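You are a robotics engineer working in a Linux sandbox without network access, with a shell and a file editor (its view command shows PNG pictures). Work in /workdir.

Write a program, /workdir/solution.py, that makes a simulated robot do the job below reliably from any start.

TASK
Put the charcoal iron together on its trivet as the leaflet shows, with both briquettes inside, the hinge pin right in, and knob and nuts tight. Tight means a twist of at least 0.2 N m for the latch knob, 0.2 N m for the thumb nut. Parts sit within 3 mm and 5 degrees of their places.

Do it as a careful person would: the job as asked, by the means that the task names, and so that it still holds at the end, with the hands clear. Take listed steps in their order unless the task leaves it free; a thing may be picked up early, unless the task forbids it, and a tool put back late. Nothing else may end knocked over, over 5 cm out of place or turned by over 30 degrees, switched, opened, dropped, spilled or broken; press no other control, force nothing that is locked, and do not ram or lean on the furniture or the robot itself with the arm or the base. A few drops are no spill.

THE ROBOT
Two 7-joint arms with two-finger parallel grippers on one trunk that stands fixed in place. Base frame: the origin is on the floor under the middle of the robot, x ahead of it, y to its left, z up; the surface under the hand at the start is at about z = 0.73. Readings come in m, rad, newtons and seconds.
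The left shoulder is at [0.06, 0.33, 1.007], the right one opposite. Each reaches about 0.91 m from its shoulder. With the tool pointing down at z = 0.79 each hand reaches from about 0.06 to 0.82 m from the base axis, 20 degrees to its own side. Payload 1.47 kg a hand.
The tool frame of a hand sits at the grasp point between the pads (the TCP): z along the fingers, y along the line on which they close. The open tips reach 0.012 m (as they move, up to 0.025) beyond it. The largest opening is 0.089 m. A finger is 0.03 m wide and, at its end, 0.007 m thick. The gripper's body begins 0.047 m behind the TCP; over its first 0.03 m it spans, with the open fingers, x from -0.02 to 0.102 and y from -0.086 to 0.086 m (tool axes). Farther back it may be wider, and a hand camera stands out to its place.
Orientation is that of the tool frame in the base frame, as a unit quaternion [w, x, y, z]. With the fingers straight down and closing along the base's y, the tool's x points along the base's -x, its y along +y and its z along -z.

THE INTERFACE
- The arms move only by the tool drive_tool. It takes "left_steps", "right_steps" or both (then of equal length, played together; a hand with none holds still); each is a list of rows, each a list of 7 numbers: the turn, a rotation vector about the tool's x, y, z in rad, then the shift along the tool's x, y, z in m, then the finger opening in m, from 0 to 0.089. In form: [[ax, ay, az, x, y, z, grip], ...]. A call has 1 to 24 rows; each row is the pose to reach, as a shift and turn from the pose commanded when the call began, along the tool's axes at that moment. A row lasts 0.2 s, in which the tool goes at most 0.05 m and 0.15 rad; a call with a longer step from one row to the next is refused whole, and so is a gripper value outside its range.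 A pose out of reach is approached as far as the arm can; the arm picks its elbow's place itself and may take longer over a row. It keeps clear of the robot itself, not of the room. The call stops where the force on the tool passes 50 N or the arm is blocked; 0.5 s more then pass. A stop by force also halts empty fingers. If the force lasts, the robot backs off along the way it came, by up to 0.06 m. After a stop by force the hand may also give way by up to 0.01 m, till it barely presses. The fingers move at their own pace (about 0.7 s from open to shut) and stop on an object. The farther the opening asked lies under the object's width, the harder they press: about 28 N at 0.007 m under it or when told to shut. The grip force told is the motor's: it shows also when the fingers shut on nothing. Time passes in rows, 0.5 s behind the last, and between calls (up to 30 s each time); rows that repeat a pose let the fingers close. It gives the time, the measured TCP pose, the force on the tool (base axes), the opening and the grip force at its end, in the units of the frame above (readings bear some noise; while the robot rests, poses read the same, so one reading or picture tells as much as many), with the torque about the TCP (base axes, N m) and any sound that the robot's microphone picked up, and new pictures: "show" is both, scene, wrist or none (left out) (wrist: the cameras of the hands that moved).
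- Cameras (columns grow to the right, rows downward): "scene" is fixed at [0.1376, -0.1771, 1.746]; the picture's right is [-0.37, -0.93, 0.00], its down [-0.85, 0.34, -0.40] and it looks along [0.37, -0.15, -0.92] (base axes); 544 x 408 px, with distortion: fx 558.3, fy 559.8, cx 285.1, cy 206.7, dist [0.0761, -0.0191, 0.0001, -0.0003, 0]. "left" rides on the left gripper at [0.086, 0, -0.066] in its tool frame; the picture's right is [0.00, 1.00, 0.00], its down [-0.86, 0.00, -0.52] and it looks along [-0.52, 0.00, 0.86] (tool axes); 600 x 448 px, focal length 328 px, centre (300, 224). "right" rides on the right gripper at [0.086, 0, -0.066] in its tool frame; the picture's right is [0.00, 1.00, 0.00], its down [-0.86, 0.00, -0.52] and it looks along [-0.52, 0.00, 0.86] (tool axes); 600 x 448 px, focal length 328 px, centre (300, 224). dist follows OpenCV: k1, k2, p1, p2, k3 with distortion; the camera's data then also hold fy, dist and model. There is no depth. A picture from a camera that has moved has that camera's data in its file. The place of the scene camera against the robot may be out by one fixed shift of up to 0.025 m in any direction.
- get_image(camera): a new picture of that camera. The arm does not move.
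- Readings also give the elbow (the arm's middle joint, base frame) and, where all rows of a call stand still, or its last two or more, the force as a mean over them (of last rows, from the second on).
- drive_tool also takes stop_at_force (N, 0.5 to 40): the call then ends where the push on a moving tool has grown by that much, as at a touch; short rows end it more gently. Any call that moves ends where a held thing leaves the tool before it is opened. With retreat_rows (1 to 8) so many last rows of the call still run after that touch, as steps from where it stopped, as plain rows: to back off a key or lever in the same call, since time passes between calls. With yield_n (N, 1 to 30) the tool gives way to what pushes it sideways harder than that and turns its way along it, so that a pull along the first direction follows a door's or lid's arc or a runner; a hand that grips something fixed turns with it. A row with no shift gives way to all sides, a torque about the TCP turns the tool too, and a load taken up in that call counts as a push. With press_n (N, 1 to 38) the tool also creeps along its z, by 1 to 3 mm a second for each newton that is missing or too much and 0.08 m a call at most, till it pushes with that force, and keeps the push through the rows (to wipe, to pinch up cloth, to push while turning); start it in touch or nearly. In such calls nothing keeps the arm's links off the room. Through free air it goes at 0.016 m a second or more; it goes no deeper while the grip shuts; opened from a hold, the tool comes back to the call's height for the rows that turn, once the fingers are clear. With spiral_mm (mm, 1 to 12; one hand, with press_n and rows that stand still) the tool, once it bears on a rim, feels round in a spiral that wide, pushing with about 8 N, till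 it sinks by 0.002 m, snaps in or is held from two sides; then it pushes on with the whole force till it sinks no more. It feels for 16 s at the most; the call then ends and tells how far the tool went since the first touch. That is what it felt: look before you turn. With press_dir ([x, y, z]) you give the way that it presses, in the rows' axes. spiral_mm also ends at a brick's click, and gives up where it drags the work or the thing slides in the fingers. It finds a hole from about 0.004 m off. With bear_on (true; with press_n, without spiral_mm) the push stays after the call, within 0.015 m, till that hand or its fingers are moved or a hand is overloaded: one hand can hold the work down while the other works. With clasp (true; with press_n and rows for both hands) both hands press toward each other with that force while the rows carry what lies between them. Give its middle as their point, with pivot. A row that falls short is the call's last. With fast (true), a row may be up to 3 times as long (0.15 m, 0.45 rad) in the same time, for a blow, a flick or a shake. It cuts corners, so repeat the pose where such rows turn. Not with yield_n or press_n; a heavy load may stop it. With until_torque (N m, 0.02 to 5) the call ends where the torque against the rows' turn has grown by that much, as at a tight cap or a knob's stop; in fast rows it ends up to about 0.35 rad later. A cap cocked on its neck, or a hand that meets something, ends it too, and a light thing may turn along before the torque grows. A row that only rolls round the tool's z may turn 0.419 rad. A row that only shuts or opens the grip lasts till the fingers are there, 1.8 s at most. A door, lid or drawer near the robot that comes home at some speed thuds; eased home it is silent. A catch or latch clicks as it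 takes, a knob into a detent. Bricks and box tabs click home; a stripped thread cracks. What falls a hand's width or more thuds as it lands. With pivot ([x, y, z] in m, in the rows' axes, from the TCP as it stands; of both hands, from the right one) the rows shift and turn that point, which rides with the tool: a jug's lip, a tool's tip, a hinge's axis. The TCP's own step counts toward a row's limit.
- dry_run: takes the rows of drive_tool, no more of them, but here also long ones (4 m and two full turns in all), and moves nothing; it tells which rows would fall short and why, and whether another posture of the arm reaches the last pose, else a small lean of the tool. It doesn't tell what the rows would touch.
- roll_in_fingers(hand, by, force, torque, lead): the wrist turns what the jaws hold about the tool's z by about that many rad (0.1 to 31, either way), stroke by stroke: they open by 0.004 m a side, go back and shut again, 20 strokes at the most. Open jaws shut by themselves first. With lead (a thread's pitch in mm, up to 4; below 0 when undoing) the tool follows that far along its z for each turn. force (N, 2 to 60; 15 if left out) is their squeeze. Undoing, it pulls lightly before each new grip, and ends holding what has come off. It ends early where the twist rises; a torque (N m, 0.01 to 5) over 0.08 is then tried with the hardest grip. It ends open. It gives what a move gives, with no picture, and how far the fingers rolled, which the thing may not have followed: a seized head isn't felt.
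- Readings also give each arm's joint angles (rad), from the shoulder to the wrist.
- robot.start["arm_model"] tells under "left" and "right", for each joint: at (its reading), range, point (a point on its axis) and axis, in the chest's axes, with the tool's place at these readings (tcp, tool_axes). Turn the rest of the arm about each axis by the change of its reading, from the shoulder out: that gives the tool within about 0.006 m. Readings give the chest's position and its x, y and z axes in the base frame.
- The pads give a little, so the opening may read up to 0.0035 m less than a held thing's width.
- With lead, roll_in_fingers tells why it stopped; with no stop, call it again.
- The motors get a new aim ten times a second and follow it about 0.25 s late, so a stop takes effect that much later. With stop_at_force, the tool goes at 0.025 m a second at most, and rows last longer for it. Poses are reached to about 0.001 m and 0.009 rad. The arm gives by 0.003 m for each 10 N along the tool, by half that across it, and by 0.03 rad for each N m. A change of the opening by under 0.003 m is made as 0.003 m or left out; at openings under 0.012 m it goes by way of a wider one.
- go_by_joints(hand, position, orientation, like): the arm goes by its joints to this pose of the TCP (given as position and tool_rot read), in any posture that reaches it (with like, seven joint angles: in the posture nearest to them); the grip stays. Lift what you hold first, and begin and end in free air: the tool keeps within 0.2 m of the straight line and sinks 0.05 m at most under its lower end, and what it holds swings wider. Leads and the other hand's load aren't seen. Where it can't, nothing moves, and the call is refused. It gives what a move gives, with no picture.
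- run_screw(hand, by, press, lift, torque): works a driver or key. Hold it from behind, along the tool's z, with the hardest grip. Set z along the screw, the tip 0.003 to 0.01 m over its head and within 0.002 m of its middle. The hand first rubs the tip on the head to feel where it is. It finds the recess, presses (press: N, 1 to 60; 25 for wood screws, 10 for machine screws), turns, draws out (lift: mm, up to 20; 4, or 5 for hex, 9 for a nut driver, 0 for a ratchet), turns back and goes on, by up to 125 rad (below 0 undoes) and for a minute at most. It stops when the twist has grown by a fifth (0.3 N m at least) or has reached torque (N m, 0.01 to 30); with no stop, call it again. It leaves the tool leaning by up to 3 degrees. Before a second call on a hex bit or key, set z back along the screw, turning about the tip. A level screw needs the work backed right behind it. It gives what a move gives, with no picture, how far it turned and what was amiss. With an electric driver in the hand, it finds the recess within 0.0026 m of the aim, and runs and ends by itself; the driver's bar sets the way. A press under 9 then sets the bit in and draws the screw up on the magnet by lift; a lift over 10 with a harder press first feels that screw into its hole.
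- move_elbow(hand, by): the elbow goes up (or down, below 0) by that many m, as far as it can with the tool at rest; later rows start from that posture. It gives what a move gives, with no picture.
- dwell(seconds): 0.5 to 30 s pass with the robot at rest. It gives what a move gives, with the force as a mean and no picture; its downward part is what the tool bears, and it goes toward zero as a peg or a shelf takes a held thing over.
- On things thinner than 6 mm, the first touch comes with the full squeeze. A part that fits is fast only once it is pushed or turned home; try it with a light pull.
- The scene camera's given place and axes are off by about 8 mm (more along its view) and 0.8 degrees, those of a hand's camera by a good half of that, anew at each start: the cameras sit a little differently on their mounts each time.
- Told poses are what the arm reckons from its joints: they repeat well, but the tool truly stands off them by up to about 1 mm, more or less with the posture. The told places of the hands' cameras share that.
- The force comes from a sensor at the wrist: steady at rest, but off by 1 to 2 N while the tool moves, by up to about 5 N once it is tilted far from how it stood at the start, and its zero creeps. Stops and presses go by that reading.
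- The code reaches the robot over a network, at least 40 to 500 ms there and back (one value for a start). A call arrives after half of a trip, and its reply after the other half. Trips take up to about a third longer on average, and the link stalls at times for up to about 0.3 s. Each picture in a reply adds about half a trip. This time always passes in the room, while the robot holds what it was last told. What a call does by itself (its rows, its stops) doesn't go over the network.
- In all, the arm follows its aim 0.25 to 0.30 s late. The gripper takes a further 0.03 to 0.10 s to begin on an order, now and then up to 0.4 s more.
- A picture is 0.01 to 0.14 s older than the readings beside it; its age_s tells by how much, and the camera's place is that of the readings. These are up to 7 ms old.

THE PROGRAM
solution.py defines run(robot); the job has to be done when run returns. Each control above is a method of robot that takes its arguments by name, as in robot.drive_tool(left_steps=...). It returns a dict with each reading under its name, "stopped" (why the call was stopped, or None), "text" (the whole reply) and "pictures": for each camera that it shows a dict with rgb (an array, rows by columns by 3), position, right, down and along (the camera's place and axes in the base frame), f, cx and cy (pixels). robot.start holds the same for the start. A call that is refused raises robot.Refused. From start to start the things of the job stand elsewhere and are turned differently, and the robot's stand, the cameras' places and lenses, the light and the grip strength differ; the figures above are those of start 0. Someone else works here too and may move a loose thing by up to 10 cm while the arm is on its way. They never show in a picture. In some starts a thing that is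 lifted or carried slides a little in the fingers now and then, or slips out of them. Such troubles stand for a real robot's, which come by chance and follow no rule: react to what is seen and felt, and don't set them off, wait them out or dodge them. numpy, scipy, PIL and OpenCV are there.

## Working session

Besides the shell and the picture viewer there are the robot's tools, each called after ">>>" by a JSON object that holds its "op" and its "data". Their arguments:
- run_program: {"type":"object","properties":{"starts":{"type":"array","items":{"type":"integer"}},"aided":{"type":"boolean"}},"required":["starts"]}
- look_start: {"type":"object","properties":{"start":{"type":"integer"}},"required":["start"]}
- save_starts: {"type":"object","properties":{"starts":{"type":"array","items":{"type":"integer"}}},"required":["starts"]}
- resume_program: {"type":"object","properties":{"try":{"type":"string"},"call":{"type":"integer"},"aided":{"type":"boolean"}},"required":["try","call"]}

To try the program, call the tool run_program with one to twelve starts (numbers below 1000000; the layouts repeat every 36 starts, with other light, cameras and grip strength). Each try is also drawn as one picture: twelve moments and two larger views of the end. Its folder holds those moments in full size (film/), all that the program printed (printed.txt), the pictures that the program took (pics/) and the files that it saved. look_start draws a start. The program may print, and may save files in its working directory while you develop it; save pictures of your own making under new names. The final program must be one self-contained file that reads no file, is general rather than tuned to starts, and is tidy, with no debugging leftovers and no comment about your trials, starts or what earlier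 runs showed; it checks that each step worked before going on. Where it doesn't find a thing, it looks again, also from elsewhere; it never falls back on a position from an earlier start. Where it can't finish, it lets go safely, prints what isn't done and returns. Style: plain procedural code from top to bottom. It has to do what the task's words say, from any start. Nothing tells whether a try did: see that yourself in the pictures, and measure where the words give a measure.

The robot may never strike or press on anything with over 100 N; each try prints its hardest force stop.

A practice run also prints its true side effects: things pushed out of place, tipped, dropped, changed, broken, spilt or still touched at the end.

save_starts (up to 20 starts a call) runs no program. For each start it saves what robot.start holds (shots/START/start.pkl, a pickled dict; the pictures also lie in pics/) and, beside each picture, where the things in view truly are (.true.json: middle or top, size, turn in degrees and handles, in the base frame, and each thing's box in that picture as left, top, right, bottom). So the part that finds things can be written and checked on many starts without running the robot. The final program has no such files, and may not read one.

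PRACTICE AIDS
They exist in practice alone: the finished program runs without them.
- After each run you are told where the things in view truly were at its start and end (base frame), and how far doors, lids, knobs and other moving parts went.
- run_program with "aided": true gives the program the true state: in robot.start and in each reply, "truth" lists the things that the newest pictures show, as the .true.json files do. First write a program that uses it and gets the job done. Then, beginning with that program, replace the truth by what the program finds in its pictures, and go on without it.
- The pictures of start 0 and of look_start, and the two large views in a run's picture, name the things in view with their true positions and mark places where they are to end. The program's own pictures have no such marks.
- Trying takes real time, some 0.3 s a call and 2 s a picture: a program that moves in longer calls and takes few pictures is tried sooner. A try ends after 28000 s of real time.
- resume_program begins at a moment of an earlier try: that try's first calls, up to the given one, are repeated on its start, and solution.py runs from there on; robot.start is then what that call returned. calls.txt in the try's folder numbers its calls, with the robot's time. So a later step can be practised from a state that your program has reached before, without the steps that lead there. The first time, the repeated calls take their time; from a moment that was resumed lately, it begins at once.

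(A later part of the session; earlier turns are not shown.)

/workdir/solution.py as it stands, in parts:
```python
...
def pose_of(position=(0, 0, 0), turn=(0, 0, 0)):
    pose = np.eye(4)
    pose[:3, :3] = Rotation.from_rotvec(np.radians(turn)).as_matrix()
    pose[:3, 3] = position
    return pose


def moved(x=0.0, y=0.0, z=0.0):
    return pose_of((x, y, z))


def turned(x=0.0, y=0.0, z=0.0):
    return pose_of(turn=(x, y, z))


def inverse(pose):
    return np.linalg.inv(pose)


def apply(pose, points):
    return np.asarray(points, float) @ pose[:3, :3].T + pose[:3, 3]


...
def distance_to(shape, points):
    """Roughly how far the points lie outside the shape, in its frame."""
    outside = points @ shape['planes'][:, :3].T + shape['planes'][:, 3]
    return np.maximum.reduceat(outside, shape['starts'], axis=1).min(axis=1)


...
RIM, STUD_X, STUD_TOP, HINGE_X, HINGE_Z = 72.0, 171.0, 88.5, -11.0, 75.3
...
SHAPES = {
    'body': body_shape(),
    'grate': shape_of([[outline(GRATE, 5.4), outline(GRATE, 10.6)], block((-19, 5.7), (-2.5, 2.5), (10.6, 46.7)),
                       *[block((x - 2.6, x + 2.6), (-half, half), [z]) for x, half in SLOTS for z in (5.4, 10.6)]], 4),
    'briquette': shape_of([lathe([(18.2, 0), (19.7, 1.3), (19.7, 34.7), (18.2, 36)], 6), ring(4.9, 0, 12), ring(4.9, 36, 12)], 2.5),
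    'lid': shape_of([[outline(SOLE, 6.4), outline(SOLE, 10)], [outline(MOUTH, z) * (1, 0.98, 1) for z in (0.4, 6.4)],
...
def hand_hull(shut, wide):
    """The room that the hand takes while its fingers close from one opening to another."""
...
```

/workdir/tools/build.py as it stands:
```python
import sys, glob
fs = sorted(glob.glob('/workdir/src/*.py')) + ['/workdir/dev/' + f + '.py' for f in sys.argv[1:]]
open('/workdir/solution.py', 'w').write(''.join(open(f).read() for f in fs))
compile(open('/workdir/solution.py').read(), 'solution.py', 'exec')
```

View /workdir/tmp/sheet.png

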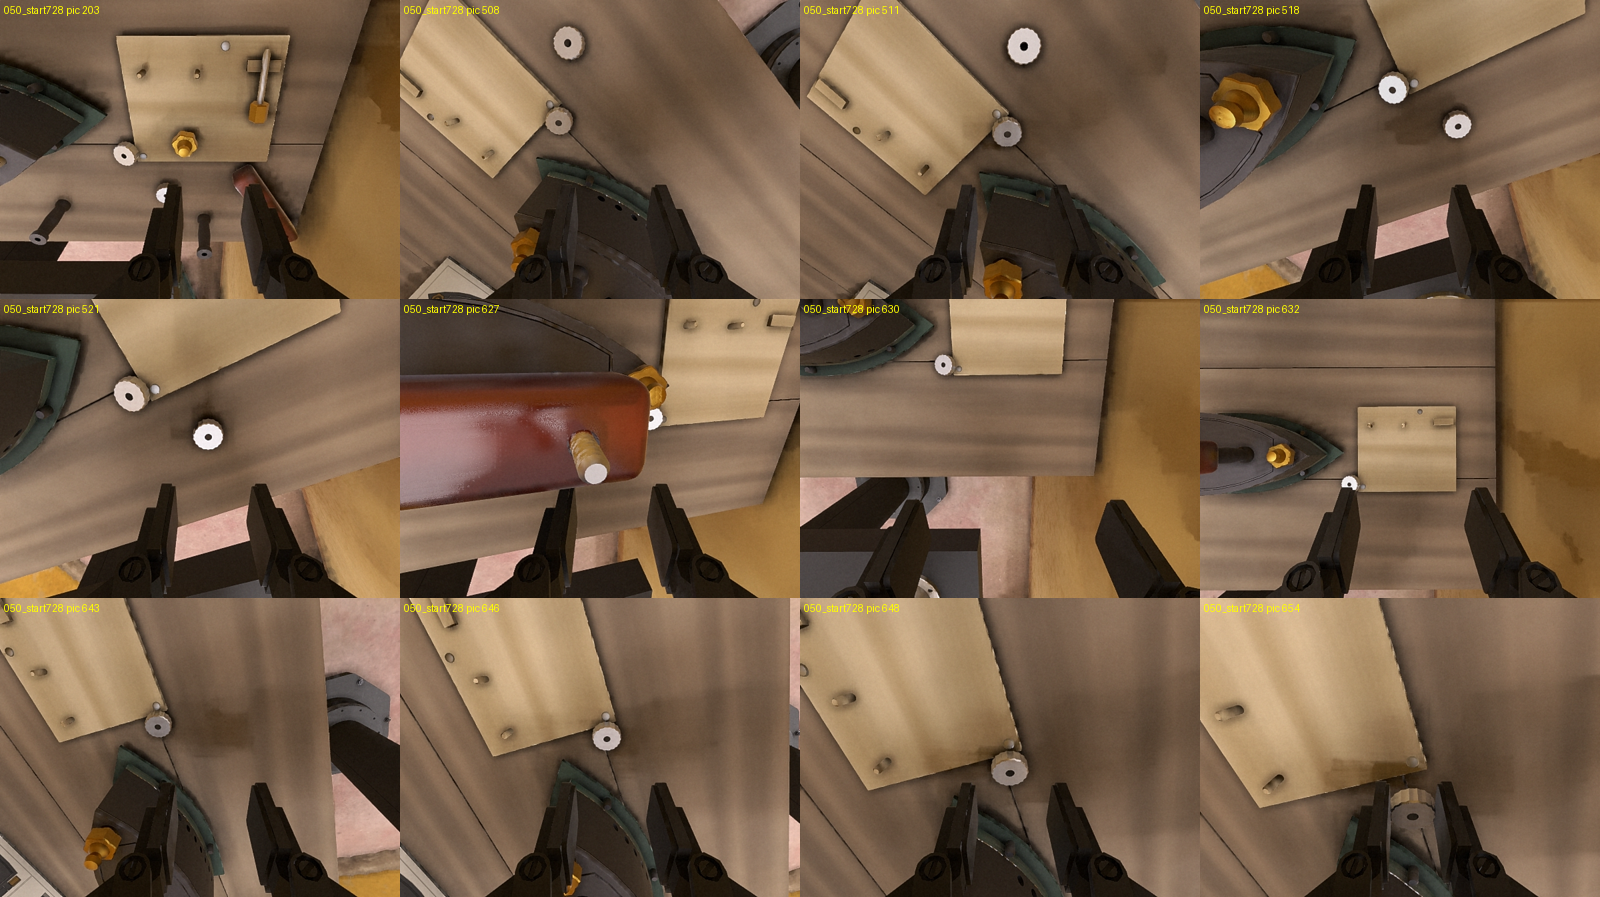

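```bash
cd /workdir && cat dev/log.py; ls dev; sed -n 885,1000p solution.py; sed -n 1133,1258p solution.py
```

```text
# ---- dev hook
import pickle, sys, time, traceback, copy, os
np.set_printoptions(suppress=True, linewidth=200, precision=1)
_TR, _MV, _V, _N = open('trace.txt', 'w'), open('moves.txt', 'w'), [], [0]
_NAMES = {'charcoal iron body': 'body', 'iron lid': 'lid', 'fire grate': 'grate', 'charcoal briquette': 'briquette', 'wooden handle': 'handle', 'hinge pin': 'pin', 'latch knob': 'knob', 'thumb nut': 'nut', 'handle pillar': 'pillar'}
_MID = dict(body=(87.5, 0, 44.5), lid=(87.5, 0, 53), grate=(0, 0, 24), briquette=(0, 0, 18), handle=(0, 0, 13), pin=(14.5, 0, 0), knob=(0, 0, 15.5), nut=(0, 0, 7), pillar=(0, 0, 28))
_T = {}
def log(*a):
    print('%4d %5.0f' % (_N[0], STATE['reply']['time']), *a, file=_TR, flush=True)
def _ps(P):
    return '%s y%.1f t%.1f' % (P[:3, 3], heading(P[:3, 0]), tilt_of(P))
def _ts(P):
    return '%s y%.1f t%.1f' % (P[:3, 3], yaw_of(P) % 360, 180 - tilt_of(P))
def _err(name, pose):
    c = apply(pose, _MID.get(name, (0, 0, 0)))
    ts = [t for t in _T.get('now') or [] if _NAMES.get(t['name']) == name]
    if not ts: return ''
    t = min(ts, key=lambda t: length(1000 * np.array(t['centre']) - c))
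    return 'err %s dy%.1f truetilt %s' % (c - 1000 * np.array(t['centre']), wrap(heading(pose[:3, 0]) - t['yaw'] - dict(pin=90, knob=30).get(name, 0), KINDS[name][1]), t['tilt'])
_call = call
def call(name, **a):
    _N[0] += 1
    r = _call(name, **a)
    if r.get('truth'): _T['now'] = r['truth']
    f, st = sys._getframe(1), []
    while f and f.f_code.co_name != 'run':
        if f.f_code.co_name not in ('w', 'drive', 'carry_out'): st.append(f.f_code.co_name)
        f = f.f_back
    extra = [l for l in r['text'].split('\n') if not l.startswith(('time', 'left', 'right', 'chest', 'pictures', 'truth'))]
    print(_N[0], '%.1f' % r['time'], '/'.join(st[::-1]), len(a.get('right_steps', ())), _ts(tool_pose()), 'F', force(), 'T', r['right_ft_torque'], 'w%.1f' % opening(), r['right_gripper_force'], 'el%.0f/%.0f' % (elbow_swing(), 1000 * r['right_elbow'][1] - max(STATE['side'], -999)), 'j' + ','.join('%.0f' % v for v in np.degrees(r['right_joint angles'])), '|'.join(extra)[:200], file=_MV, flush=True)
    if name == 'go_by_joints': log('RESTORED', np.degrees(r['right_joint angles']))
    if 'leant' in r['text']: log('LEANT', '|'.join(extra)[:100])
    if name == 'move_elbow': log('ELBOW now %.0f' % elbow_swing())
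    if r['stopped'] and 'stop_at_force' not in a and 'until_torque' not in a: log('STOPPED', r['stopped'], '/'.join(st[::-1]))
    if 'right' in (r.get('pictures') or {}):
        p = r['pictures']['right']
        _V.append(dict(call=_N[0], stack=st[::-1], tool=tool_pose(), width=opening(), hold=STATE.get('hold'), held=STATE['held'] and STATE['held']['name'], mount=STATE['mount'], truth=r.get('truth'),
                       pic={k: v for k, v in p.items() if k != 'rgb'}, things=copy.deepcopy(STATE['things'])))
    return r
_track = track
def track(aim, anchored):
    e = inverse(aim) @ tool_pose()
    if not STATE['reply']['stopped'] and (length(e[:3, 3]) > 4 or length(turn_of(e)) > 2.5): log('ASTRAY', e[:3, 3], turn_of(e), np.degrees(STATE['reply']['right_joint angles']))
    _track(aim, anchored)
def _wrap(name, before=None, after=None):
    if name not in globals(): return
    f = globals()[name]
    def w(*a, **k):
        b = before and before(*a, **k)
        if b: log(name, b)
        try: r = f(*a, **k)
        except Setback as e:
            if not getattr(e, 'told', 0): log(name, 'SETBACK', e); e.told = 1
            raise
        s = after and after(r, *a, **k)
        if s: log(name, '->', s)
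        return r
    globals()[name] = w
def _snap(step):
    pickle.dump(_V, open('views.pkl', 'wb'))
    k = next(i for i, s in enumerate(STEPS) if s is step)
    pickle.dump(dict(state={a: b for a, b in STATE.items() if a not in ('robot', 'reply', 'first views')}, call=_N[0], step=k), open('state%d.pkl' % k, 'wb'))
    return '==== %d %s' % (k, step['name'])
def _lean(h): return '%s lean %.1f side %.1f' % (h[:3, 3], -np.degrees(np.arctan2(h[0, 2], -h[2, 2])), np.degrees(h[1, 2]))
_wrap('carry_out', _snap)
_wrap('take_stock', None, lambda r, v: 'table %.1f side %.0f clar %.2f mount %s %s\n' % (STATE['table'], STATE['side'], STATE['clarity'], (inverse(GIVEN_MOUNT) @ STATE['mount'])[:3, 3], turn_of(inverse(GIVEN_MOUNT) @ STATE['mount'])) + '\n'.join('      %s %s %.2f' % (t['name'], _ps(t['pose']), t.get('score', 0)) for t in STATE['things']))
_wrap('plan_grip', None, lambda r, t, *tr, **k: (tr and '%s tool %s w%d hold %s' % (t['name'], _ts(r['tool']), r['wide'], _lean(r['hold']))) if r else 'NONE')
_wrap('in_the_way', None, lambda r, t: 'of %s: %s' % (t['name'], [o['name'] for o in r]))
_wrap('plan_shove', None, lambda r, t, tr: '%s tool %s by %s' % (t['name'], _ts(r['tool']), r['shove']) if r else 'NONE')
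_wrap('sight', None, lambda r, t, v: '%s s%.2f %s' % (_ps(t['pose']), support(t['name'], t['pose'], block_views(v[-1:])), _err(t['name'], t['pose'])))
_wrap('reconsider', None, lambda r, t, v: t.get('upset') and '%s s%.2f %s' % (_ps(t['pose']), support(t['name'], t['pose'], block_views(v)), _err(t['name'], t['pose'])))
_wrap('pick_up', None, lambda r, t, p: 'w%.1f hold %s' % (opening(), _lean(STATE['hold'])))
_wrap('measure_hold', None, lambda r, v: '%s s%.2f %s' % (_lean(STATE['hold']), support(STATE['held']['name'], STATE['hold'], [dict(u, tool=np.eye(4), blockers=()) for u in v]), _err(STATE['held']['name'], tool_pose() @ STATE['hold'])))
_wrap('sight_iron', None, lambda r, n, v: '%s %s s%.2f %s' % (n, _ps(thing_named(n)['pose']), r, _err(n, thing_named(n)['pose'])))
def _w0(*a, **k): _T['w0'] = _N[0], a[0][:3, 3]
_wrap('work_in', _w0, lambda r, *a, **k: 'short %.1f calls %d moved %s' % (r, _N[0] - _T['w0'][0], tool_pose()[:3, 3] - _T['w0'][1]))
_wrap('lower', None, lambda r, *a, **k: '%.1f' % r)
_wrap('feel', None, lambda r, *a, **k: r and '%.1f F %s' % (r, force()))
_wrap('let_go', lambda *a, **k: 'F %s T %s' % (force(), twist()))
def _s0(): _T['was'] = [t for t in STATE['things'] if t.get('lost')]; return 'for ' + ' '.join(n for n in GRIPS if lacking(n))
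_wrap('search', _s0, lambda r: ' '.join('%s %s s%.2f %s' % (t['name'], _ps(t['pose']), t['score'], _err(t['name'], t['pose'])) for t in _T['was'] if not t['lost']) + ' lacking: ' + ' '.join(n for n in GRIPS if lacking(n)))
_wrap('set_down', lambda *a: 'start')
_wrap('confirm', None, lambda r, s, p: '%.1f' % r)
_wrap('turn_home', None, lambda r, s, t0, ts: ts and 'yaw %.0f rest %.2f: %s' % (yaw_of(tool_pose()) % 360, t0, ' '.join('%.2f' % t for t in ts)))
_wrap('screw_on', None, lambda r, s: 'strokes done')
_wrap('withdraw', None, lambda r: STATE['robot'].start.get('truth') and take_view() and 'FINAL ' + ' '.join(_err(t['name'], t['pose']).replace('err', t['name']) for t in STATE['things'] if t.get('placed')))
import fcntl
cv2.setNumThreads(1)
def _locked(name):
    f = globals()[name]
    def w(*a, **k):
        if _T.get('lock'): return f(*a, **k)
        _T['lock'] = True
        with open('/tmp/heavy%d.lock' % (os.getpid() % 3), 'w') as h:
            fcntl.flock(h, fcntl.LOCK_EX)
            try: return f(*a, **k)
            finally: _T['lock'] = False
    globals()[name] = w
for _n in ('find_body', 'take_stock', 'find_anywhere'): _locked(_n)
_run = run
def run(robot):
    try:
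        if 'RESUME' in globals():
            d = pickle.load(open(RESUME, 'rb'))
            STATE.update(d['state'], robot=robot, reply=robot.start); _N[0] = d['call']
            STATE['aim'] = tool_pose()
            globals()['begin'] = globals()['survey'] = lambda *a: None
            _all = list(STEPS)
            _co = globals()['carry_out']
            globals()['carry_out'] = lambda s: True if [i for i, t in enumerate(STEPS) if t is s][0] < d['step'] or [i for i, t in enumerate(STEPS) if t is s][0] >= globals().get('UPTO', 99) else _co(s)
        _run(robot)
    except Exception:
        log(traceback.format_exc()); print(traceback.format_exc()[-600:])
    pickle.dump(_V, open('views.pkl', 'wb'))
    log('END cpu %.0f' % time.process_time())
a1.py
a10.py
a2.py
a3.py
a4.py
a5.py
a6.py
a7.py
a8.py
a9.py
ah.py
awk.py
base.py
c1.py
dbg.py
drop.py
e1.py
e2.py
e3.py
e4.py
e5.py
kin.py
knob.py
log.py
motion.py
odd.py
shapes0.py
undo.py
w1.py
w2.py
w3.py
x1.py


# ------------------------------------------------------------------ getting about

OVERHANG, WRIST_ROOM, HOUSING_ROOM, ELBOW_ROOM, MAP_CELL = 7.0, 66.0, 38.0, 155.0, 5
HOME, USUAL_POSTURE = (420, -130, 1060), [0.5, 0.0, 0.0, 1.5, 0.0, 1.5, 0.0]


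@functools.cache
def hand_hull(shut, wide):
    """The room that the hand takes while its fingers close from one opening to another."""
    tip, inner, outer = finger_reach(shut), shut / 2, wide / 2
    links = [block((-19, 19), (inner, outer + out), [tip - back]) for back, out in ((85, 42), (58, 34), (32, 16))]
    knuckle = [block((-7, 7), (inner, y), [z]) for y, z in ((50, -95), (51 + 0.45 * wide, -35 - 0.25 * wide), (outer + 26, tip - 50))]
    finger = [block((-16, 16), (inner, outer + 7), (tip - 37, tip)), block((-8, 8), (inner, outer + 14), (tip - 45, tip - 10)),
              np.vstack(links), np.vstack(knuckle)]
    stalk = np.vstack([block((25, 50), (-9, 9), [-150]), block((74, 98), (-9, 9), [-76])])
    return shape_of([apply(turned(z=side), piece) for side in (0, 180) for piece in finger]
                    + [block((-20, 20), (-55, 55), (-77, -47)), block((-38, 38), (-55, 55), (-150, -77)),
                       lathe([(48, -290), (48, -150)], 8), block((72, 109), (-13, 13), (-92, -50)), stalk], 7)


def elbow_of(tool, up):
    """Where the elbow stands if it is lifted toward this direction, and the way in which it then stands out."""
    reach = reach_of(tool)
    along = np.clip((UPPER_ARM ** 2 - FOREARM ** 2 + reach @ reach) / (2 * length(reach)), -UPPER_ARM, UPPER_ARM)
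    lift = up - up @ unit(reach) * unit(reach)
    return STATE['shoulder'] + along * unit(reach) + np.sqrt(UPPER_ARM ** 2 - along ** 2) * unit(lift), lift


def wall_gap(tool, hull):
    """How far the hand, the wrist and the motor housing beside it keep from the wall that stands next to the table."""
    wrist, along = apply(tool, WRIST), tool[:3, 2]
    bend = unit(np.cross(along, elbow_of(tool, UP)[0] - STATE['shoulder'] - reach_of(tool)))
    housing = wrist[1] + WRIST_OFFSET * np.cross(bend, along)[1] - 60 * abs(bend[1])
    return min(apply(tool, hull['points'])[:, 1].min() + OVERHANG, wrist[1] - WRIST_ROOM, housing - HOUSING_ROOM) - STATE['side']


def elbow_gap(tool):
    """How far the elbow keeps from the wall when it stands in the plane of the shoulder and the tool's axis."""
    elbow, lift = elbow_of(tool, -tool[:3, 2])
    return elbow[1] - ELBOW_ROOM - STATE['side'] if lift[2] > 0.25 else -np.inf


def crowding(pose, shape, ignored=()):
    """A cost for how near a shape comes to the things known; endless where it would touch one."""
    points, cost = apply(pose, shape['points']), 0.0
    for thing in known():
        beyond = length(points - middle_of(thing['name'], thing['pose'])) - radius_of(thing['name'])
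        if beyond.min() < 50 and all(thing is not other for other in ignored):
            near = apply(inverse(thing['pose']), points[beyond < max(beyond.min(), 0) + 8])
            gaps = np.array([distance_to(SHAPES[thing['name']], near).min(), distance_to(shape, apply(inverse(pose), points_of(thing))).min()])
            if gaps.min() < 1:
                return np.inf
            cost += (np.maximum(7 - gaps, 0) ** 2).sum() / 20
    return cost


def strain(tool, hull):
    """A cost for an awkward tool pose, endless where it can't be taken; the camera should stay over ground that is known."""
    reach, roll, tilt, elbow = length(reach_of(tool)), abs(wrist_roll(tool)), 180 - tilt_of(tool), elbow_gap(tool)
    if not LEAST_REACH < reach < MOST_REACH or roll > 158 or tilt > 63 or elbow < 0:
        return np.inf
    if wall_gap(tool, hull) < 0 or apply(tool, hull['points'])[:, 2].min() < STATE['table'] + 1:
        return np.inf
    nearly = np.maximum([(reach - MOST_REACH + 21) / 8, (LEAST_REACH + 40 - reach) / 20, (40 - elbow) / 20], 0)
    return nearly.sum() + 0.015 * max(astray(apply(tool, (102, 0, -66))), 0) + (roll / 130) ** 4 + 0.02 * tilt


def cheapest(options, further):
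    """Of (cost, option) pairs, the option that is cheapest once its further cost is added; None if none will do."""
    least, best = np.inf, None
    for cost, option in sorted(options, key=lambda pair: pair[0]):
        if cost >= least:
            break
        cost += further(option)
        if cost < least:
            least, best = cost, option
    return best


def within_bounds(tool, margin=0.0):
    """The pose, shifted as far as the arm's reach and the wall demand."""
    inward = unit((STATE['shoulder'] - tool[:3, 3]) * (1, 1, 0))
    for _ in range(200):
        reach = length(reach_of(tool))
        if LEAST_REACH <= reach <= MOST_REACH:
            break
        tool = moved(*inward * np.sign(reach - LEAST_REACH)) @ tool
    return moved(y=max(margin - wall_gap(tool, hand_hull(0, round(max(opening(), STATE['width'])))), 0)) @ tool


def ground():
    """A map of the height to keep: clear of the things known, and of any loose part wherever it may stand."""
    low, high = np.array(WORKSPACE)
    floor = STATE['table'] + (ROD_TOP if loose('lid') or lacking('lid') else 80)
    heights = np.full((high - low)[::-1] // MAP_CELL, floor, np.float32)
    pieces = [apply(thing['pose'], corners) for thing in STATE['things'] if thing is not STATE['held'] for corners in SHAPES[thing['name']]['corners']]
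    for corners in sorted(pieces, key=lambda corners: corners[:, 2].max()):
        cv2.fillConvexPoly(heights, cv2.convexHull(np.int32((corners[:, :2] - low) / MAP_CELL)), float(max(corners[:, 2].max(), floor)))
    return cv2.dilate(heights, cv2.getStructuringElement(cv2.MORPH_ELLIPSE, (11, 11))) + 15


def least_height(tool, heights):
    """The lowest z at which the hand and what it holds pass over the map."""
    points = hand_hull(0, round(max(opening(), STATE['width'])))['points']
    if STATE['held']:
        points = np.vstack([points, apply(STATE['hold'], SHAPES[STATE['held']['name']]['points'])])
    points = apply(tool, points)
    columns, rows = np.clip((points[:, :2] - WORKSPACE[0]) // MAP_CELL, 0, np.array(heights.shape[::-1]) - 1).astype(int).T
    return tool[2, 3] + (heights[rows, columns] - points[:, 2]).max()


def aloft(tool):
    return moved(z=max(least_height(tool, ground()) - tool[2, 3], 0)) @ tool



def fitted_into(values, low, high):
    return np.linspace(min(max(values[0], low), high - 80), max(min(values[-1], high), low + 80), len(values))


def loose(name):
    return [thing for thing in known() if thing['name'] == name and not thing.get('placed')]


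# ------------------------------------------------------------------ taking parts up and setting them down

# at: the spot between the pads; flank: another one, for a part that has fallen over; depths: how far the tips may go past it;
# wide: the opening on the way to it; turns and leans: of the tool against the part, with which it can go straight into its place;
# spare: turns that only do for setting it down; rolls: sideways tilts that the closing pads undo; skews: those that stay;
# sway: the tilt from which it rights itself when let go; weight: in N, where that matters;
# plain: the support that it shows from close by, where other things may look like it.
GRIPS = {
    'grate': dict(at=(-6.6, 0, 36), flank=(-6.6, 33, 8), depths=(10, 8, 6, 3), width=5, wide=24,
                  turns=(0, 180), leans=(-26, 10), rolls=(7, 14), weight=4, plain=0.4),
    'briquette': dict(at=(0, 0, 28), depths=(7, 5, 3), width=34, wide=50,
                      turns=range(30, 360, 60), leans=(-5, 5), spare=range(0, 360, 60), sway=14),
    'lid': dict(at=(75.9, 0, 21), flank=(75.9, 33, 5), depths=(7, 5, 3), width=11, wide=30,
                turns=(0, 180), leans=(-17, 9), rolls=(6, 12), weight=8),
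    'pin': dict(at=(-21, 0, 0), depths=(5.5, 3.5, 1.5), width=17, wide=34,
                turns=(180,), leans=(-5, 5), spare=(0,), rolls=(15,), sway=7),
    'knob': dict(at=(0, 0, 10), depths=(7, 5, 3), width=24, wide=40,
                 turns=range(30, 360, 60), leans=(-3.5, 3.5), spare=range(0, 360, 60), sway=14),
    'pillar': dict(at=(0, 0, 46), depths=(10, 8, 6, 3), width=17, wide=34, turns=range(0, 360, 15), leans=(-26, 26)),
    'handle': dict(at=(0, 0, 13), flank=(0, 0, 13), depths=(6, 4, 2, 0.5, -1.5), width=28, wide=36,
                   turns=(0, 180), leans=(-17, 17), rolls=(9,), skews=(17, 24, 29)),
    'nut': dict(at=(0, 0, 9), depths=(6, 4, 2, 0), width=26, wide=40, turns=range(0, 360, 15), leans=(-3.5, 3.5), sway=14, plain=0.52),
}
LEANS = [0, 180] + [side * lean for lean in (8, 16, 25, 35, 45, 60, 75, 90, 125, 135, 145, 162) for side in (-1, 1)]


def ready_to_place(name, hold):
    """Whether a part that lies so in the fingers can go into its place without a new grip."""
    grip = GRIPS[name]
    lean = -np.degrees(np.arctan2(hold[0, 2], -hold[2, 2]))
    square = any(abs(wrap(yaw_of(inverse(hold)) - turn)) < 8 for turn in grip['turns'])
    return square and grip['leans'][0] <= lean <= grip['leans'][1] and abs(hold[1, 2]) < 0.1 and abs(apply(hold, grip['at'])[0]) < 4.5


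def landing(name, hold):
    """How a part that is so held can be left on the table, upright or else on its side or its head.

    Returns a cost, the pose in which to let it go and the pose in which it will come to rest.
    """
    grip, options, closing = GRIPS[name], [(np.inf, None, None)], hold[1, :3]
    if abs(closing[2]) > 0.8:
        tilts, most_drop = [(0 * closing, np.array([off, 0, 0])) for off in (-44, -37, -30, 30, 37, 44)], 9
    else:
        sides, sway = [0] + [90, -90] * (ON_ITS_SIDE in KINDS[name][2]) + [180] * (ON_ITS_HEAD in KINDS[name][2]), grip.get('sway', 0)
        tilts, most_drop = [(side * closing, off * closing) for side in sides for off in range(-sway, sway + 1, 7)], 4
    for side, off in tilts:
        pose = resting(name, side + off, STATE['table'])
        tool = pose @ inverse(hold)
        drop = max(STATE['table'] + 2 - apply(tool, hand_hull(grip['width'], grip['wide'])['points'])[:, 2].min(), 0)
        if tilt_of(tool) > 118 and drop < most_drop:
            foot = min(apply(pose, SHAPES[name]['points']), key=lambda point: point[2])
            middle = middle_of(name, moved(*foot) @ turned(*-off) @ moved(*-foot) @ pose)
            cost = length(side) / 9 + 0.1 * length(off) + 0.5 * drop + 0.02 * (180 - tilt_of(tool))
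            options.append((cost, moved(z=drop) @ pose, moved(*middle[:2]) @ resting(name, side, STATE['table'])))
    return min(options, key=lambda option: option[0])


def spun_like(name, pose, model):
    """Of the poses in which the part looks the same, the one nearest to the model pose."""
    period = KINDS[name][1]
    return pose @ turned(z=period * round(heading((inverse(pose) @ model)[:3, 0]) / period))


def failures(tool, tried):
    return sum(length(turn_of(tool @ inverse(other))) < 25 for other in tried)


def grip_options(thing, tried):
    """The grips that point more down than sideways and lead somewhere, as (cost, tool pose, hold)."""
    name, grip, options = thing['name'], GRIPS[thing['name']], []
    flips = [np.eye(4)] + [moved(z=2 * middle_of(name, np.eye(4))[2]) @ turned(x=180)] * (name in ('pillar', 'briquette', 'handle'))
    rolls = [(0, 0)] + [(side * roll, 0) for roll in grip.get('rolls', ()) for side in (1, -1)]
    rolls += [(0, side * skew) for skew in grip.get('skews', ()) for side in (1, -1)]
    offsets = [(0.4 * (grip['depths'][0] - depth) + 0.1 * abs(aside), aside, moved(aside, 0, depth - finger_reach(grip['width'])))
               for depth in grip['depths'] for aside in (0, -6, 6, -11, 11)]
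    sites = [moved(*grip['at'])] + [moved(*np.multiply(grip['flank'], (1, side, 1))) @ turned(x=-90 * side) for side in (1, -1) if 'flank' in grip]
    for site, lean, turn, (roll, skew) in itertools.product(sites, LEANS, (*grip['turns'], *grip.get('spare', ())), rolls):
        held = site @ pointing_down((0, 0, 0), turn, lean) @ turned(x=skew)
        for frame in [thing['pose'] @ flip @ held @ turned(x=roll) for flip in flips]:
            if frame[2, 2] < -0.45:
                ready, detour = ready_to_place(name, inverse(held)), 5 + landing(name, inverse(held @ moved(z=-finger_reach(0))))[0]
                awkward = 0.06 * abs(lean) + 0.2 * abs(roll + skew) + 4 * failures(frame, tried)
                options += [(cost + awkward + (0 if ready and not aside else detour), frame @ offset, inverse(held @ offset))
                            for cost, aside, offset in offsets]
    return options


def access(tool, hull, ignored):
    """A cost for bringing the hand down along its axis to this pose."""
    cost = (strain(tool, hull) + strain(tool @ moved(z=-90), hull)) / 2
    for back in (0, 40, 90):
        cost += crowding(tool @ moved(z=-back), hull, ignored) if cost < np.inf else 0
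    return cost


def plan_grip(thing, tried=(), ignored=()):
    """The best grip: the tool's pose, its opening on the way and the part's pose in it once it is held."""
    def further(plan):
        cost = access(plan['tool'], hand_hull(grip['width'], plan['wide']), [thing, *ignored])
        return cost if cost == np.inf or ready_to_place(thing['name'], plan['hold']) else cost + landing(thing['name'], plan['hold'])[0]

    grip = GRIPS[thing['name']]
    return cheapest([(cost + extra, dict(tool=tool, wide=wide, hold=hold)) for cost, tool, hold in grip_options(thing, tried)
                     for extra, wide in ((0, grip['wide']), (4, grip['width'] + 7))], further)


def in_the_way(thing):
    """The loose parts that would have to be moved aside for a grip on this one, or else for a push."""
    movable = [other for name in GRIPS for other in loose(name) if other is not thing]
    plan = plan_grip(thing, ignored=movable)
    if not plan:
        near = [other for other in movable if distance_to(SHAPES[other['name']], apply(inverse(other['pose']), points_of(thing))).min() < 40]
        return near if near and not plan_shove(thing, ()) else []
    hull = hand_hull(GRIPS[thing['name']]['width'], plan['wide'])
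    return [other for other in movable if access(plan['tool'], hull, [third for third in known() if third is not other]) == np.inf]
```

```bash
cd /workdir && python3 - <<'E'
L=[l.split() for l in open('runs/050_start728/calls.txt')]
t=[float(l[1]) for l in L]
for a,b in ((462,490),(575,615)):
    print(' '.join(f'{i+1}:{t[i]-t[i-1]:.1f}' for i in range(a,b)))
E
```

```text
463:1.2 464:1.6 465:4.8 466:2.2 467:1.0 468:1.8 469:1.1 470:0.9 471:3.4 472:1.0 473:1.4 474:3.1 475:1.6 476:1.9 477:1.0 478:2.8 479:2.7 480:1.0 481:1.0 482:2.2 483:1.0 484:2.2 485:1.1 486:1.0 487:1.7 488:4.6 489:2.0 490:1.9
576:2.9 577:0.9 578:1.9 579:1.0 580:2.1 581:0.9 582:2.1 583:0.9 584:2.3 585:1.0 586:9.4 587:2.4 588:0.9 589:1.8 590:1.3 591:0.9 592:6.6 593:1.0 594:1.4 595:3.2 596:1.5 597:2.0 598:0.9 599:3.2 600:2.6 601:4.3 602:3.5 603:1.2 604:1.1 605:1.6 606:1.5 607:3.9 608:1.0 609:1.7 610:1.2 611:0.9 612:6.6 613:0.9 614:1.4 615:3.2
```

```bash
cd /workdir && python3 tools/build.py log && md5sum solution.py
```

```text
7de91ec98cb99e1ce96f637658484407  solution.py
```

>>> {"op": "run_program", "data": {"starts": [728], "aided": true}}

```text
start 728: the program ran to its end; ended at 1267 s after 666 calls; force stops 0; side effects: none; picture: runs/051_start728/film.png
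truly, at the start (base frame, m): fire grate middle [0.6, -0.112, 0.754], turned 172.0 degrees; charcoal briquette middle [0.353, 0.034, 0.748], turned 13.0 degrees; charcoal briquette middle [0.427, -0.122, 0.748], turned 60.0 degrees; iron lid middle [0.661, -0.355, 0.783], turned -86.0 degrees; hinge pin middle [0.538, -0.57, 0.746], turned -90.0 degrees; handle pillar middle [0.375, -0.325, 0.758], turned 23.0 degrees; handle pillar middle [0.348, -0.518, 0.758], turned 49.0 degrees; wooden handle middle [0.382, -0.599, 0.743], turned -145.0 degrees; latch knob middle [0.48, -0.497, 0.753], turned -102.0 degrees; thumb nut middle [0.463, -0.43, 0.739], turned -98.0 degrees; thumb nut middle [0.403, -0.47, 0.737], turned 176.0 degrees; pressure screw middle [0.555, 0.065, 0.767], turned -90.0 degrees; wing nut middle [0.485, 0.095, 0.749], turned -90.0 degrees; crank middle [0.372, 0.13, 0.741], turned 0.0 degrees; charcoal iron body middle [0.51, -0.293, 0.791], turned -90.0 degrees; spacer tube middle [0.63, 0.05, 0.764], turned -90.0 degrees
truly, at the end (base frame, m): fire grate middle [0.51, -0.285, 0.783], turned -90.0 degrees; charcoal briquette middle [0.51, -0.319, 0.788], turned -31.0 degrees; charcoal briquette middle [0.511, -0.236, 0.788], turned -30.0 degrees; iron lid middle [0.51, -0.293, 0.866], turned -90.0 degrees; hinge pin middle [0.503, -0.194, 0.822], turned -91.0 degrees; handle pillar middle [0.509, -0.331, 0.852], turned 22.0 degrees; handle pillar middle [0.511, -0.23, 0.852], turned 66.0 degrees; wooden handle middle [0.51, -0.281, 0.893], turned 89.0 degrees; latch knob middle [0.51, -0.376, 0.839], turned 170.0 degrees; thumb nut middle [0.51, -0.23, 0.913], turned 83.0 degrees; thumb nut middle [0.51, -0.33, 0.913], turned -113.0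 degrees; charcoal iron body middle [0.51, -0.292, 0.791], turned -90.0 degrees; lower roller middle [0.454, 0.426, 0.759], turned -180.0 degrees; leaflet middle [0.844, -0.193, 0.863], turned -87.0 degrees; wing nut middle [0.485, 0.18, 0.749], turned -90.0 degrees; crank middle [0.372, 0.13, 0.741], turned 0.0 degrees
done
```

```bash
cd /workdir && cp tmp/final_044.py solution.py && d=$(ls -d runs/*_start728 | tail -1) && echo $d && awk '/==== 9/,0' $d/trace.txt | cut -c1-210 | grep -v turn_home | head -50; grep -n "STOPPED\|ASTRAY" $d/trace.txt | cut -c1-220 | head
```

```text
runs/051_start728
 441   825 carry_out ==== 9 nut
 441   825 plan_grip -> nut tool [ 462.1 -425.7  764.2] y57.3 t9.5 w40 hold [ 1.3 -0.  33.8] lean 8.0 side 0.0
 444   839 sight -> [ 462.  -431.5  733.9] y86.6 t16.8 s1.15 err [-0.6  0.5  1.6] dy-0.4 truetilt 14
 447   843 sight -> [ 463.1 -431.1  732.4] y86.6 t15.1 s1.16 err [0.3 0.8 0.1] dy-0.4 truetilt 14
 449   850 sight -> [ 463.3 -431.1  731.8] y86.4 t15.6 s0.88 err [ 0.4  0.8 -0.5] dy0.4 truetilt 14
 453   858 pick_up -> w26.5 hold [ 1.2 -0.  33.7] lean 8.0 side 0.0
 454   859 measure_hold -> [ 1.7  0.  33.6] lean 7.8 side -0.0 s0.88 err [-0.1  0.2 -0.3] dy0.3 truetilt 14
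 454   859 set_down start
 461   881 feel -> 7.0 F [-0.1 -1.3 -0.4]
 462   882 let_go F [-0.3 -1.2 -0.6] T -0.01
 464   886 plan_grip -> nut tool [ 621.6 -371.4  757.2] y225.0 t0.0 w40 hold [ 0.   0.  27.9] lean 0.0 side 0.0
 466   891 sight -> [ 621.7 -372.2  729.6] y-90.1 t0.0 s1.15 err [ 0.7  0.8 -0.4] dy-0.1 truetilt 0
 468   894 sight -> [ 621.9 -371.7  729.6] y-90.2 t0.0 s0.97 err [ 0.9  1.3 -0.4] dy-0.2 truetilt 0
 468   894 reconsider -> [ 621.9 -371.7  729.6] y-90.2 t0.0 s1.02 err [ 0.9  1.3 -0.4] dy-0.2 truetilt 0
 470   901 sight -> [ 621.9 -371.6  729.9] y-90.5 t0.0 s0.76 err [ 0.9  1.4 -0.1] dy0.5 truetilt 0
 474   910 pick_up -> w26.1 hold [ 0.3  0.  27.6] lean 0.0 side 0.0
 475   910 measure_hold -> [-0.2  0.1 27.8] lean 0.7 side -0.0 s0.78 err [ 0.9  0.9 -0.2] dy-0.4 truetilt 0
 480   919 measure_hold -> [-0.4  0.  27.9] lean 0.8 side -0.0 s0.76 err [ 0.5  0.3 -1. ] dy0.5 truetilt 1
 480   919 sight_iron -> lid [ 510.8 -205.4  812.4] y-90.2 t0.0 s0.50 err [ 0.5  1.1 -0.6] dy-0.2 truetilt 0
 483   923 sight_iron -> lid [ 510.9 -205.3  812.4] y-90.2 t0.0 s0.54 err [ 0.5  1.2 -0.6] dy-0.2 truetilt 0
 483   923 measure_hold -> [-0.2  0.1 27.8] lean 0.8 side -0.0 s0.80 err [ 0.1  0.9 -0.5] dy0.0 truetilt 1
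 485   930 work_in -> short 0.0 calls 2 moved [-0.2  0.1 -6.5]
 487   933 feel -> 3.6 F [-0.6 -1.3 -0.4]
 564  1076 let_go F [-2.2  0.8 -3.1] T 0.0
 566  1079 carry_out ==== 10 nut
 566  1079 plan_grip -> nut tool [ 404.3 -470.1  756.7] y153.2 t0.0 w40 hold [ 0.  -0.  27.9] lean 0.0 side -0.0
 570  1087 sight -> [ 404.1 -469.2  729.5] y3.6 t0.0 s1.48 err [ 1.1  0.8 -0.5] dy-0.4 truetilt 0
 573  1091 sight -> [ 404.  -469.3  729.3] y3.6 t0.0 s1.17 err [ 1.   0.7 -0.7] dy-0.4 truetilt 0
 575  1095 sight -> [ 403.9 -469.5  729.2] y4.1 t0.0 s1.01 err [ 0.9  0.5 -0.8] dy0.1 truetilt 0
 579  1104 pick_up -> w26.5 hold [-0.1  0.  28. ] lean 0.0 side 0.0
 580  1104 measure_hold -> [-0.9  0.  28.1] lean 0.4 side -0.0 s0.95 err [ 0.2  1.2 -1.2] dy-0.0 truetilt 0
 585  1114 measure_hold -> [-1.   0.1 28.3] lean 0.9 side -0.0 s0.86 err [-0.   0.2 -1. ] dy-0.1 truetilt 0
 585  1114 sight_iron -> lid [ 510.4 -205.4  811.7] y-90.1 t0.0 s0.54 err [ 0.2  0.1 -1.3] dy-0.1 truetilt 0
 588  1118 sight_iron -> lid [ 510.8 -205.2  811.8] y-90.1 t0.0 s0.59 err [ 0.6  0.3 -1.2] dy-0.1 truetilt 0
 588  1118 measure_hold -> [-0.8  0.1 28.2] lean 0.8 side -0.0 s0.81 err [ 0.4  0.8 -0.8] dy-0.1 truetilt 1
 590  1125 work_in -> short 0.0 calls 2 moved [ 0.3  0.2 -6.9]
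 592  1128 feel -> 3.9 F [-0.1 -1.1 -0.1]
 662  1261 let_go F [-0.5 -1.4 -3.6] T 0.31
 666  1267 withdraw -> FINAL grate [ 0.7 -0.6 -1.2] dy-0.1 truetilt 0 handle [ 0.6  0.8 -1.2] dy0.9 truetilt 0 lid [ 0.6  0.3 -1.2] dy-0.1 truetilt 0 pin [-0.2 -0.2 -0.9] dy0.9 truetilt 91 nut [ 0.7 -0.2 -1.2] 
 666  1267 END cpu 70
```

```bash
cd /workdir && awk '/==== 9/,0' runs/051_start728/trace.txt | grep turn_home | cut -c1-250; cat > tmp/probe.py <<'E'
def run(robot):
    r = robot.start
    print(r['stopped'], r['right_position'], r['right_tool_rot'], r['right_contact_force'], r['right_grip_width'])
    print('|'.join(l for l in r['text'].split('\n') if not l.startswith(('left', 'right', 'truth', 'chest')))[:500])
    r = robot.get_image(camera='right')
    r = robot.get_image(camera='scene')
    for t in r.get('truth', []):
        if any(w in t['name'] for w in ('briq', 'grate', 'body', 'thumb')): print(t['name'], t['centre'], t['yaw'], t['tilt'])
E
cp tmp/probe.py solution.py; python3 - <<'E'
L=[l.split() for l in open('/workdir/runs/050_start728/calls.txt')]
t=[float(l[1]) for l in L]
print(' '.join(f'{i+1}:{t[i]-t[i-1]:.1f}' for i in range(440,480)))
print(' '.join(f'{i+1}:{t[i]-t[i-1]:.1f}' for i in range(560,590)))
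E
```

```text
 564  1076 turn_home -> yaw 164 rest -0.01: 0.09 0.21 0.26 0.21 0.25 0.21 0.20 0.10 0.12 0.02 -0.01 0.08 0.18 0.19 0.23 0.16 0.21 0.20 0.14 0.11 0.01
 649  1241 turn_home -> yaw 110 rest -0.01: 0.19 0.24 0.24 0.30
 662  1261 turn_home -> yaw 199 rest -0.01: 0.19 0.24 0.24 0.30 0.13 0.20 0.15 0.16 0.14 0.02 0.07 0.10 0.25 0.32
441:2.1 442:1.2 443:0.9 444:1.8 445:4.8 446:0.9 447:1.2 448:2.3 449:0.9 450:1.2 451:3.6 452:1.6 453:1.6 454:1.5 455:1.2 456:4.8 457:3.2 458:0.9 459:1.8 460:2.1 461:1.0 462:5.1 463:1.2 464:1.6 465:4.8 466:2.2 467:1.0 468:1.8 469:1.1 470:0.9 471:3.4 472:1.0 473:1.4 474:3.1 475:1.6 476:1.9 477:1.0 478:2.8 479:2.7 480:1.0
561:1.4 562:1.3 563:1.4 564:1.3 565:1.4 566:1.3 567:1.4 568:2.3 569:1.2 570:12.7 571:3.7 572:1.0 573:2.9 574:1.2 575:0.9 576:2.9 577:0.9 578:1.9 579:1.0 580:2.1 581:0.9 582:2.1 583:0.9 584:2.3 585:1.0 586:9.4 587:2.4 588:0.9 589:1.8 590:1.3
```

>>> {"op": "resume_program", "data": {"try": "050_start728", "call": 467, "aided": true}}

```text
start 728: the program ran to its end; ended at 887 s after 2 calls; force stops 1, the hardest at 50 N; side effects: none; picture: runs/052_start728/film.png
truly, at the start (base frame, m): fire grate middle [0.6, -0.112, 0.754], turned 172.0 degrees; charcoal briquette middle [0.353, 0.034, 0.748], turned 13.0 degrees; charcoal briquette middle [0.427, -0.122, 0.748], turned 60.0 degrees; iron lid middle [0.661, -0.355, 0.783], turned -86.0 degrees; hinge pin middle [0.538, -0.57, 0.746], turned -90.0 degrees; handle pillar middle [0.375, -0.325, 0.758], turned 23.0 degrees; handle pillar middle [0.348, -0.518, 0.758], turned 49.0 degrees; wooden handle middle [0.382, -0.599, 0.743], turned -145.0 degrees; latch knob middle [0.48, -0.497, 0.753], turned -102.0 degrees; thumb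 nut middle [0.463, -0.43, 0.739], turned -98.0 degrees; thumb nut middle [0.403, -0.47, 0.737], turned 176.0 degrees; pressure screw middle [0.555, 0.065, 0.767], turned -90.0 degrees; wing nut middle [0.485, 0.095, 0.749], turned -90.0 degrees; crank middle [0.372, 0.13, 0.741], turned 0.0 degrees; charcoal iron body middle [0.51, -0.293, 0.791], turned -90.0 degrees; spacer tube middle [0.63, 0.05, 0.764], turned -90.0 degrees
truly, at the end (base frame, m): fire grate middle [0.509, -0.284, 0.783], turned -92.0 degrees; charcoal briquette middle [0.518, -0.239, 0.788], turned -27.0 degrees; charcoal briquette middle [0.522, -0.319, 0.788], turned 39.0 degrees; iron lid middle [0.51, -0.293, 0.866], turned -91.0 degrees; hinge pin middle [0.504, -0.194, 0.822], turned -91.0 degrees; handle pillar middle [0.51, -0.33, 0.852], turned 21.0 degrees; wooden handle middle [0.51, -0.28, 0.893], turned 90.0 degrees; latch knob middle [0.509, -0.376, 0.839], turned 169.0 degrees; thumb nut middle [0.463, -0.43, 0.739], turned -98.0 degrees; thumb nut middle [0.403, -0.47, 0.737], turned 176.0 degrees; charcoal iron body middle [0.51, -0.293, 0.791], turned -91.0 degrees; lower roller middle [0.454, 0.426, 0.759], turned -180.0 degrees; wing nut middle [0.485, 0.18, 0.749], turned -90.0 degrees; crank middle [0.372, 0.13, 0.741], turned 0.0 degrees; thick washer middle [0.565, 0.195, 0.749], turned -90.0 degrees
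None [0.4254, -0.4245, 0.8718] [0.003, 0.976, -0.216, 0.001] [-0.5, -1.3, -0.6] 0.0402
time: 886.2|stops so far: 1, the hardest at 50 N
fire grate [0.509, -0.284, 0.783] -92.0 0
charcoal briquette [0.518, -0.239, 0.788] -27.0 0
charcoal briquette [0.522, -0.319, 0.788] 39.0 0
thumb nut [0.463, -0.43, 0.739] -98.0 14
thumb nut [0.403, -0.47, 0.737] 176.0 0
charcoal iron body [0.51, -0.293, 0.791] -91.0 0
```

```bash
cd /workdir && cp tmp/final_044.py solution.py
```

```text
(no output)
```

```bash
cd /workdir && cp tmp/probe.py solution.py
```

```text
(no output)
```

>>> {"op": "resume_program", "data": {"try": "050_start728", "call": 462, "aided": true}}

```text
start 728: the program ran to its end; ended at 876 s after 2 calls; force stops 1, the hardest at 50 N; side effects: none; picture: runs/053_start728/film.png
truly, at the start (base frame, m): fire grate middle [0.6, -0.112, 0.754], turned 172.0 degrees; charcoal briquette middle [0.353, 0.034, 0.748], turned 13.0 degrees; charcoal briquette middle [0.427, -0.122, 0.748], turned 60.0 degrees; iron lid middle [0.661, -0.355, 0.783], turned -86.0 degrees; hinge pin middle [0.538, -0.57, 0.746], turned -90.0 degrees; handle pillar middle [0.375, -0.325, 0.758], turned 23.0 degrees; handle pillar middle [0.348, -0.518, 0.758], turned 49.0 degrees; wooden handle middle [0.382, -0.599, 0.743], turned -145.0 degrees; latch knob middle [0.48, -0.497, 0.753], turned -102.0 degrees; thumb nut middle [0.463, -0.43, 0.739], turned -98.0 degrees; thumb nut middle [0.403, -0.47, 0.737], turned 176.0 degrees; pressure screw middle [0.555, 0.065, 0.767], turned -90.0 degrees; wing nut middle [0.485, 0.095, 0.749], turned -90.0 degrees; crank middle [0.372, 0.13, 0.741], turned 0.0 degrees; charcoal iron body middle [0.51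, -0.293, 0.791], turned -90.0 degrees; spacer tube middle [0.63, 0.05, 0.764], turned -90.0 degrees
truly, at the end (base frame, m): fire grate middle [0.509, -0.284, 0.783], turned -92.0 degrees; charcoal briquette middle [0.518, -0.239, 0.788], turned -27.0 degrees; charcoal briquette middle [0.522, -0.319, 0.788], turned 39.0 degrees; iron lid middle [0.51, -0.293, 0.866], turned -91.0 degrees; hinge pin middle [0.504, -0.194, 0.822], turned -91.0 degrees; handle pillar middle [0.51, -0.33, 0.852], turned 21.0 degrees; handle pillar middle [0.511, -0.231, 0.852], turned 66.0 degrees; wooden handle middle [0.511, -0.28, 0.893], turned 89.0 degrees; latch knob middle [0.509, -0.376, 0.839], turned 169.0 degrees; thumb nut middle [0.463, -0.43, 0.739], turned -98.0 degrees; thumb nut middle [0.403, -0.47, 0.737], turned 176.0 degrees; charcoal iron body middle [0.51, -0.293, 0.791], turned -91.0 degrees; lower roller middle [0.454, 0.426, 0.759], turned -180.0 degrees; wing nut middle [0.485, 0.18, 0.749], turned -90.0 degrees; crank middle [0.372, 0.13, 0.741], turned 0.0 degrees; leaflet middle [0.844, -0.193, 0.863], turned -87.0 degrees
stopped in row 5 (right hand): the force on the tool changed by as much as was asked; the commanded pose now lies on the row's line, as far along as the tool got [0.4662, -0.4078, 0.8382] [-0.055, -0.375, 0.921, -0.089] [-0.8, -1.3, -0.6] 0.0402
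time: 875.4|stops so far: 1, the hardest at 50 N|stopped in row 5 (right hand): the force on the tool changed by as much as was asked; the commanded pose now lies on the row's line, as far along as the tool got
fire grate [0.509, -0.284, 0.783] -92.0 0
charcoal briquette [0.518, -0.239, 0.788] -27.0 0
charcoal briquette [0.522, -0.319, 0.788] 39.0 0
thumb nut [0.463, -0.43, 0.739] -98.0 14
thumb nut [0.403, -0.47, 0.737] 176.0 0
charcoal iron body [0.51, -0.293, 0.791] -91.0 0
```

```bash
cd /workdir && cp tmp/final_044.py solution.py && ls runs/053_start728/pics | tail
```

```text
514_right.json
514_right.png
515_scene.json
515_scene.png
```

```bash
cd /workdir && cp tmp/probe.py solution.py && cat > tmp/gap.py <<'E'
import numpy as np
exec(open('/workdir/tmp/final_044.py').read())
np.set_printoptions(suppress=True, precision=1)
w,x,y,z=[-0.055, -0.375, 0.921, -0.089]
T=pose_of((466.2,-407.8,838.2),Rotation.from_quat([x,y,z,w]).as_rotvec(degrees=True))
print('axes x',T[:3,0]*100,'y',T[:3,1]*100,'z',T[:3,2]*100)
body=moved(510.8,-205.4,747)@turned(z=-90.5)
lid=body@moved(0,0,66)
things=dict(body=body,lid=lid,knob=body@moved(STUD_X,0,77),handle=lid@moved(75,0,67))
hull=hand_hull(26,40)
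for n,P in things.items():
    pts=apply(inverse(T)@P,SHAPES[n]['points']); d=distance_to(hull,pts); k=d.argmin()
    print(n,round(d.min(),1),'tool frame',pts[k],'base',apply(T,pts[k]))
E
python3 tmp/gap.py
```

```text
axes x [-71.3 -68.1  16.8] y [-70.1  70.3 -12.3] z [ -3.5 -20.5 -97.8]
body 21.5 tool frame [-40.2 -13.1  14.4] base [ 503.5 -392.5  819. ]
lid 19.5 tool frame [-38.5 -21.1  11.6] base [ 508.  -398.8  823. ]
knob 20.4 tool frame [-39.4 -11.5  -5.5] base [ 502.5 -387.9  838.3]
handle 15.6 tool frame [-53.6  12.8 -74.1] base [ 497.9 -347.1  900.1]
```

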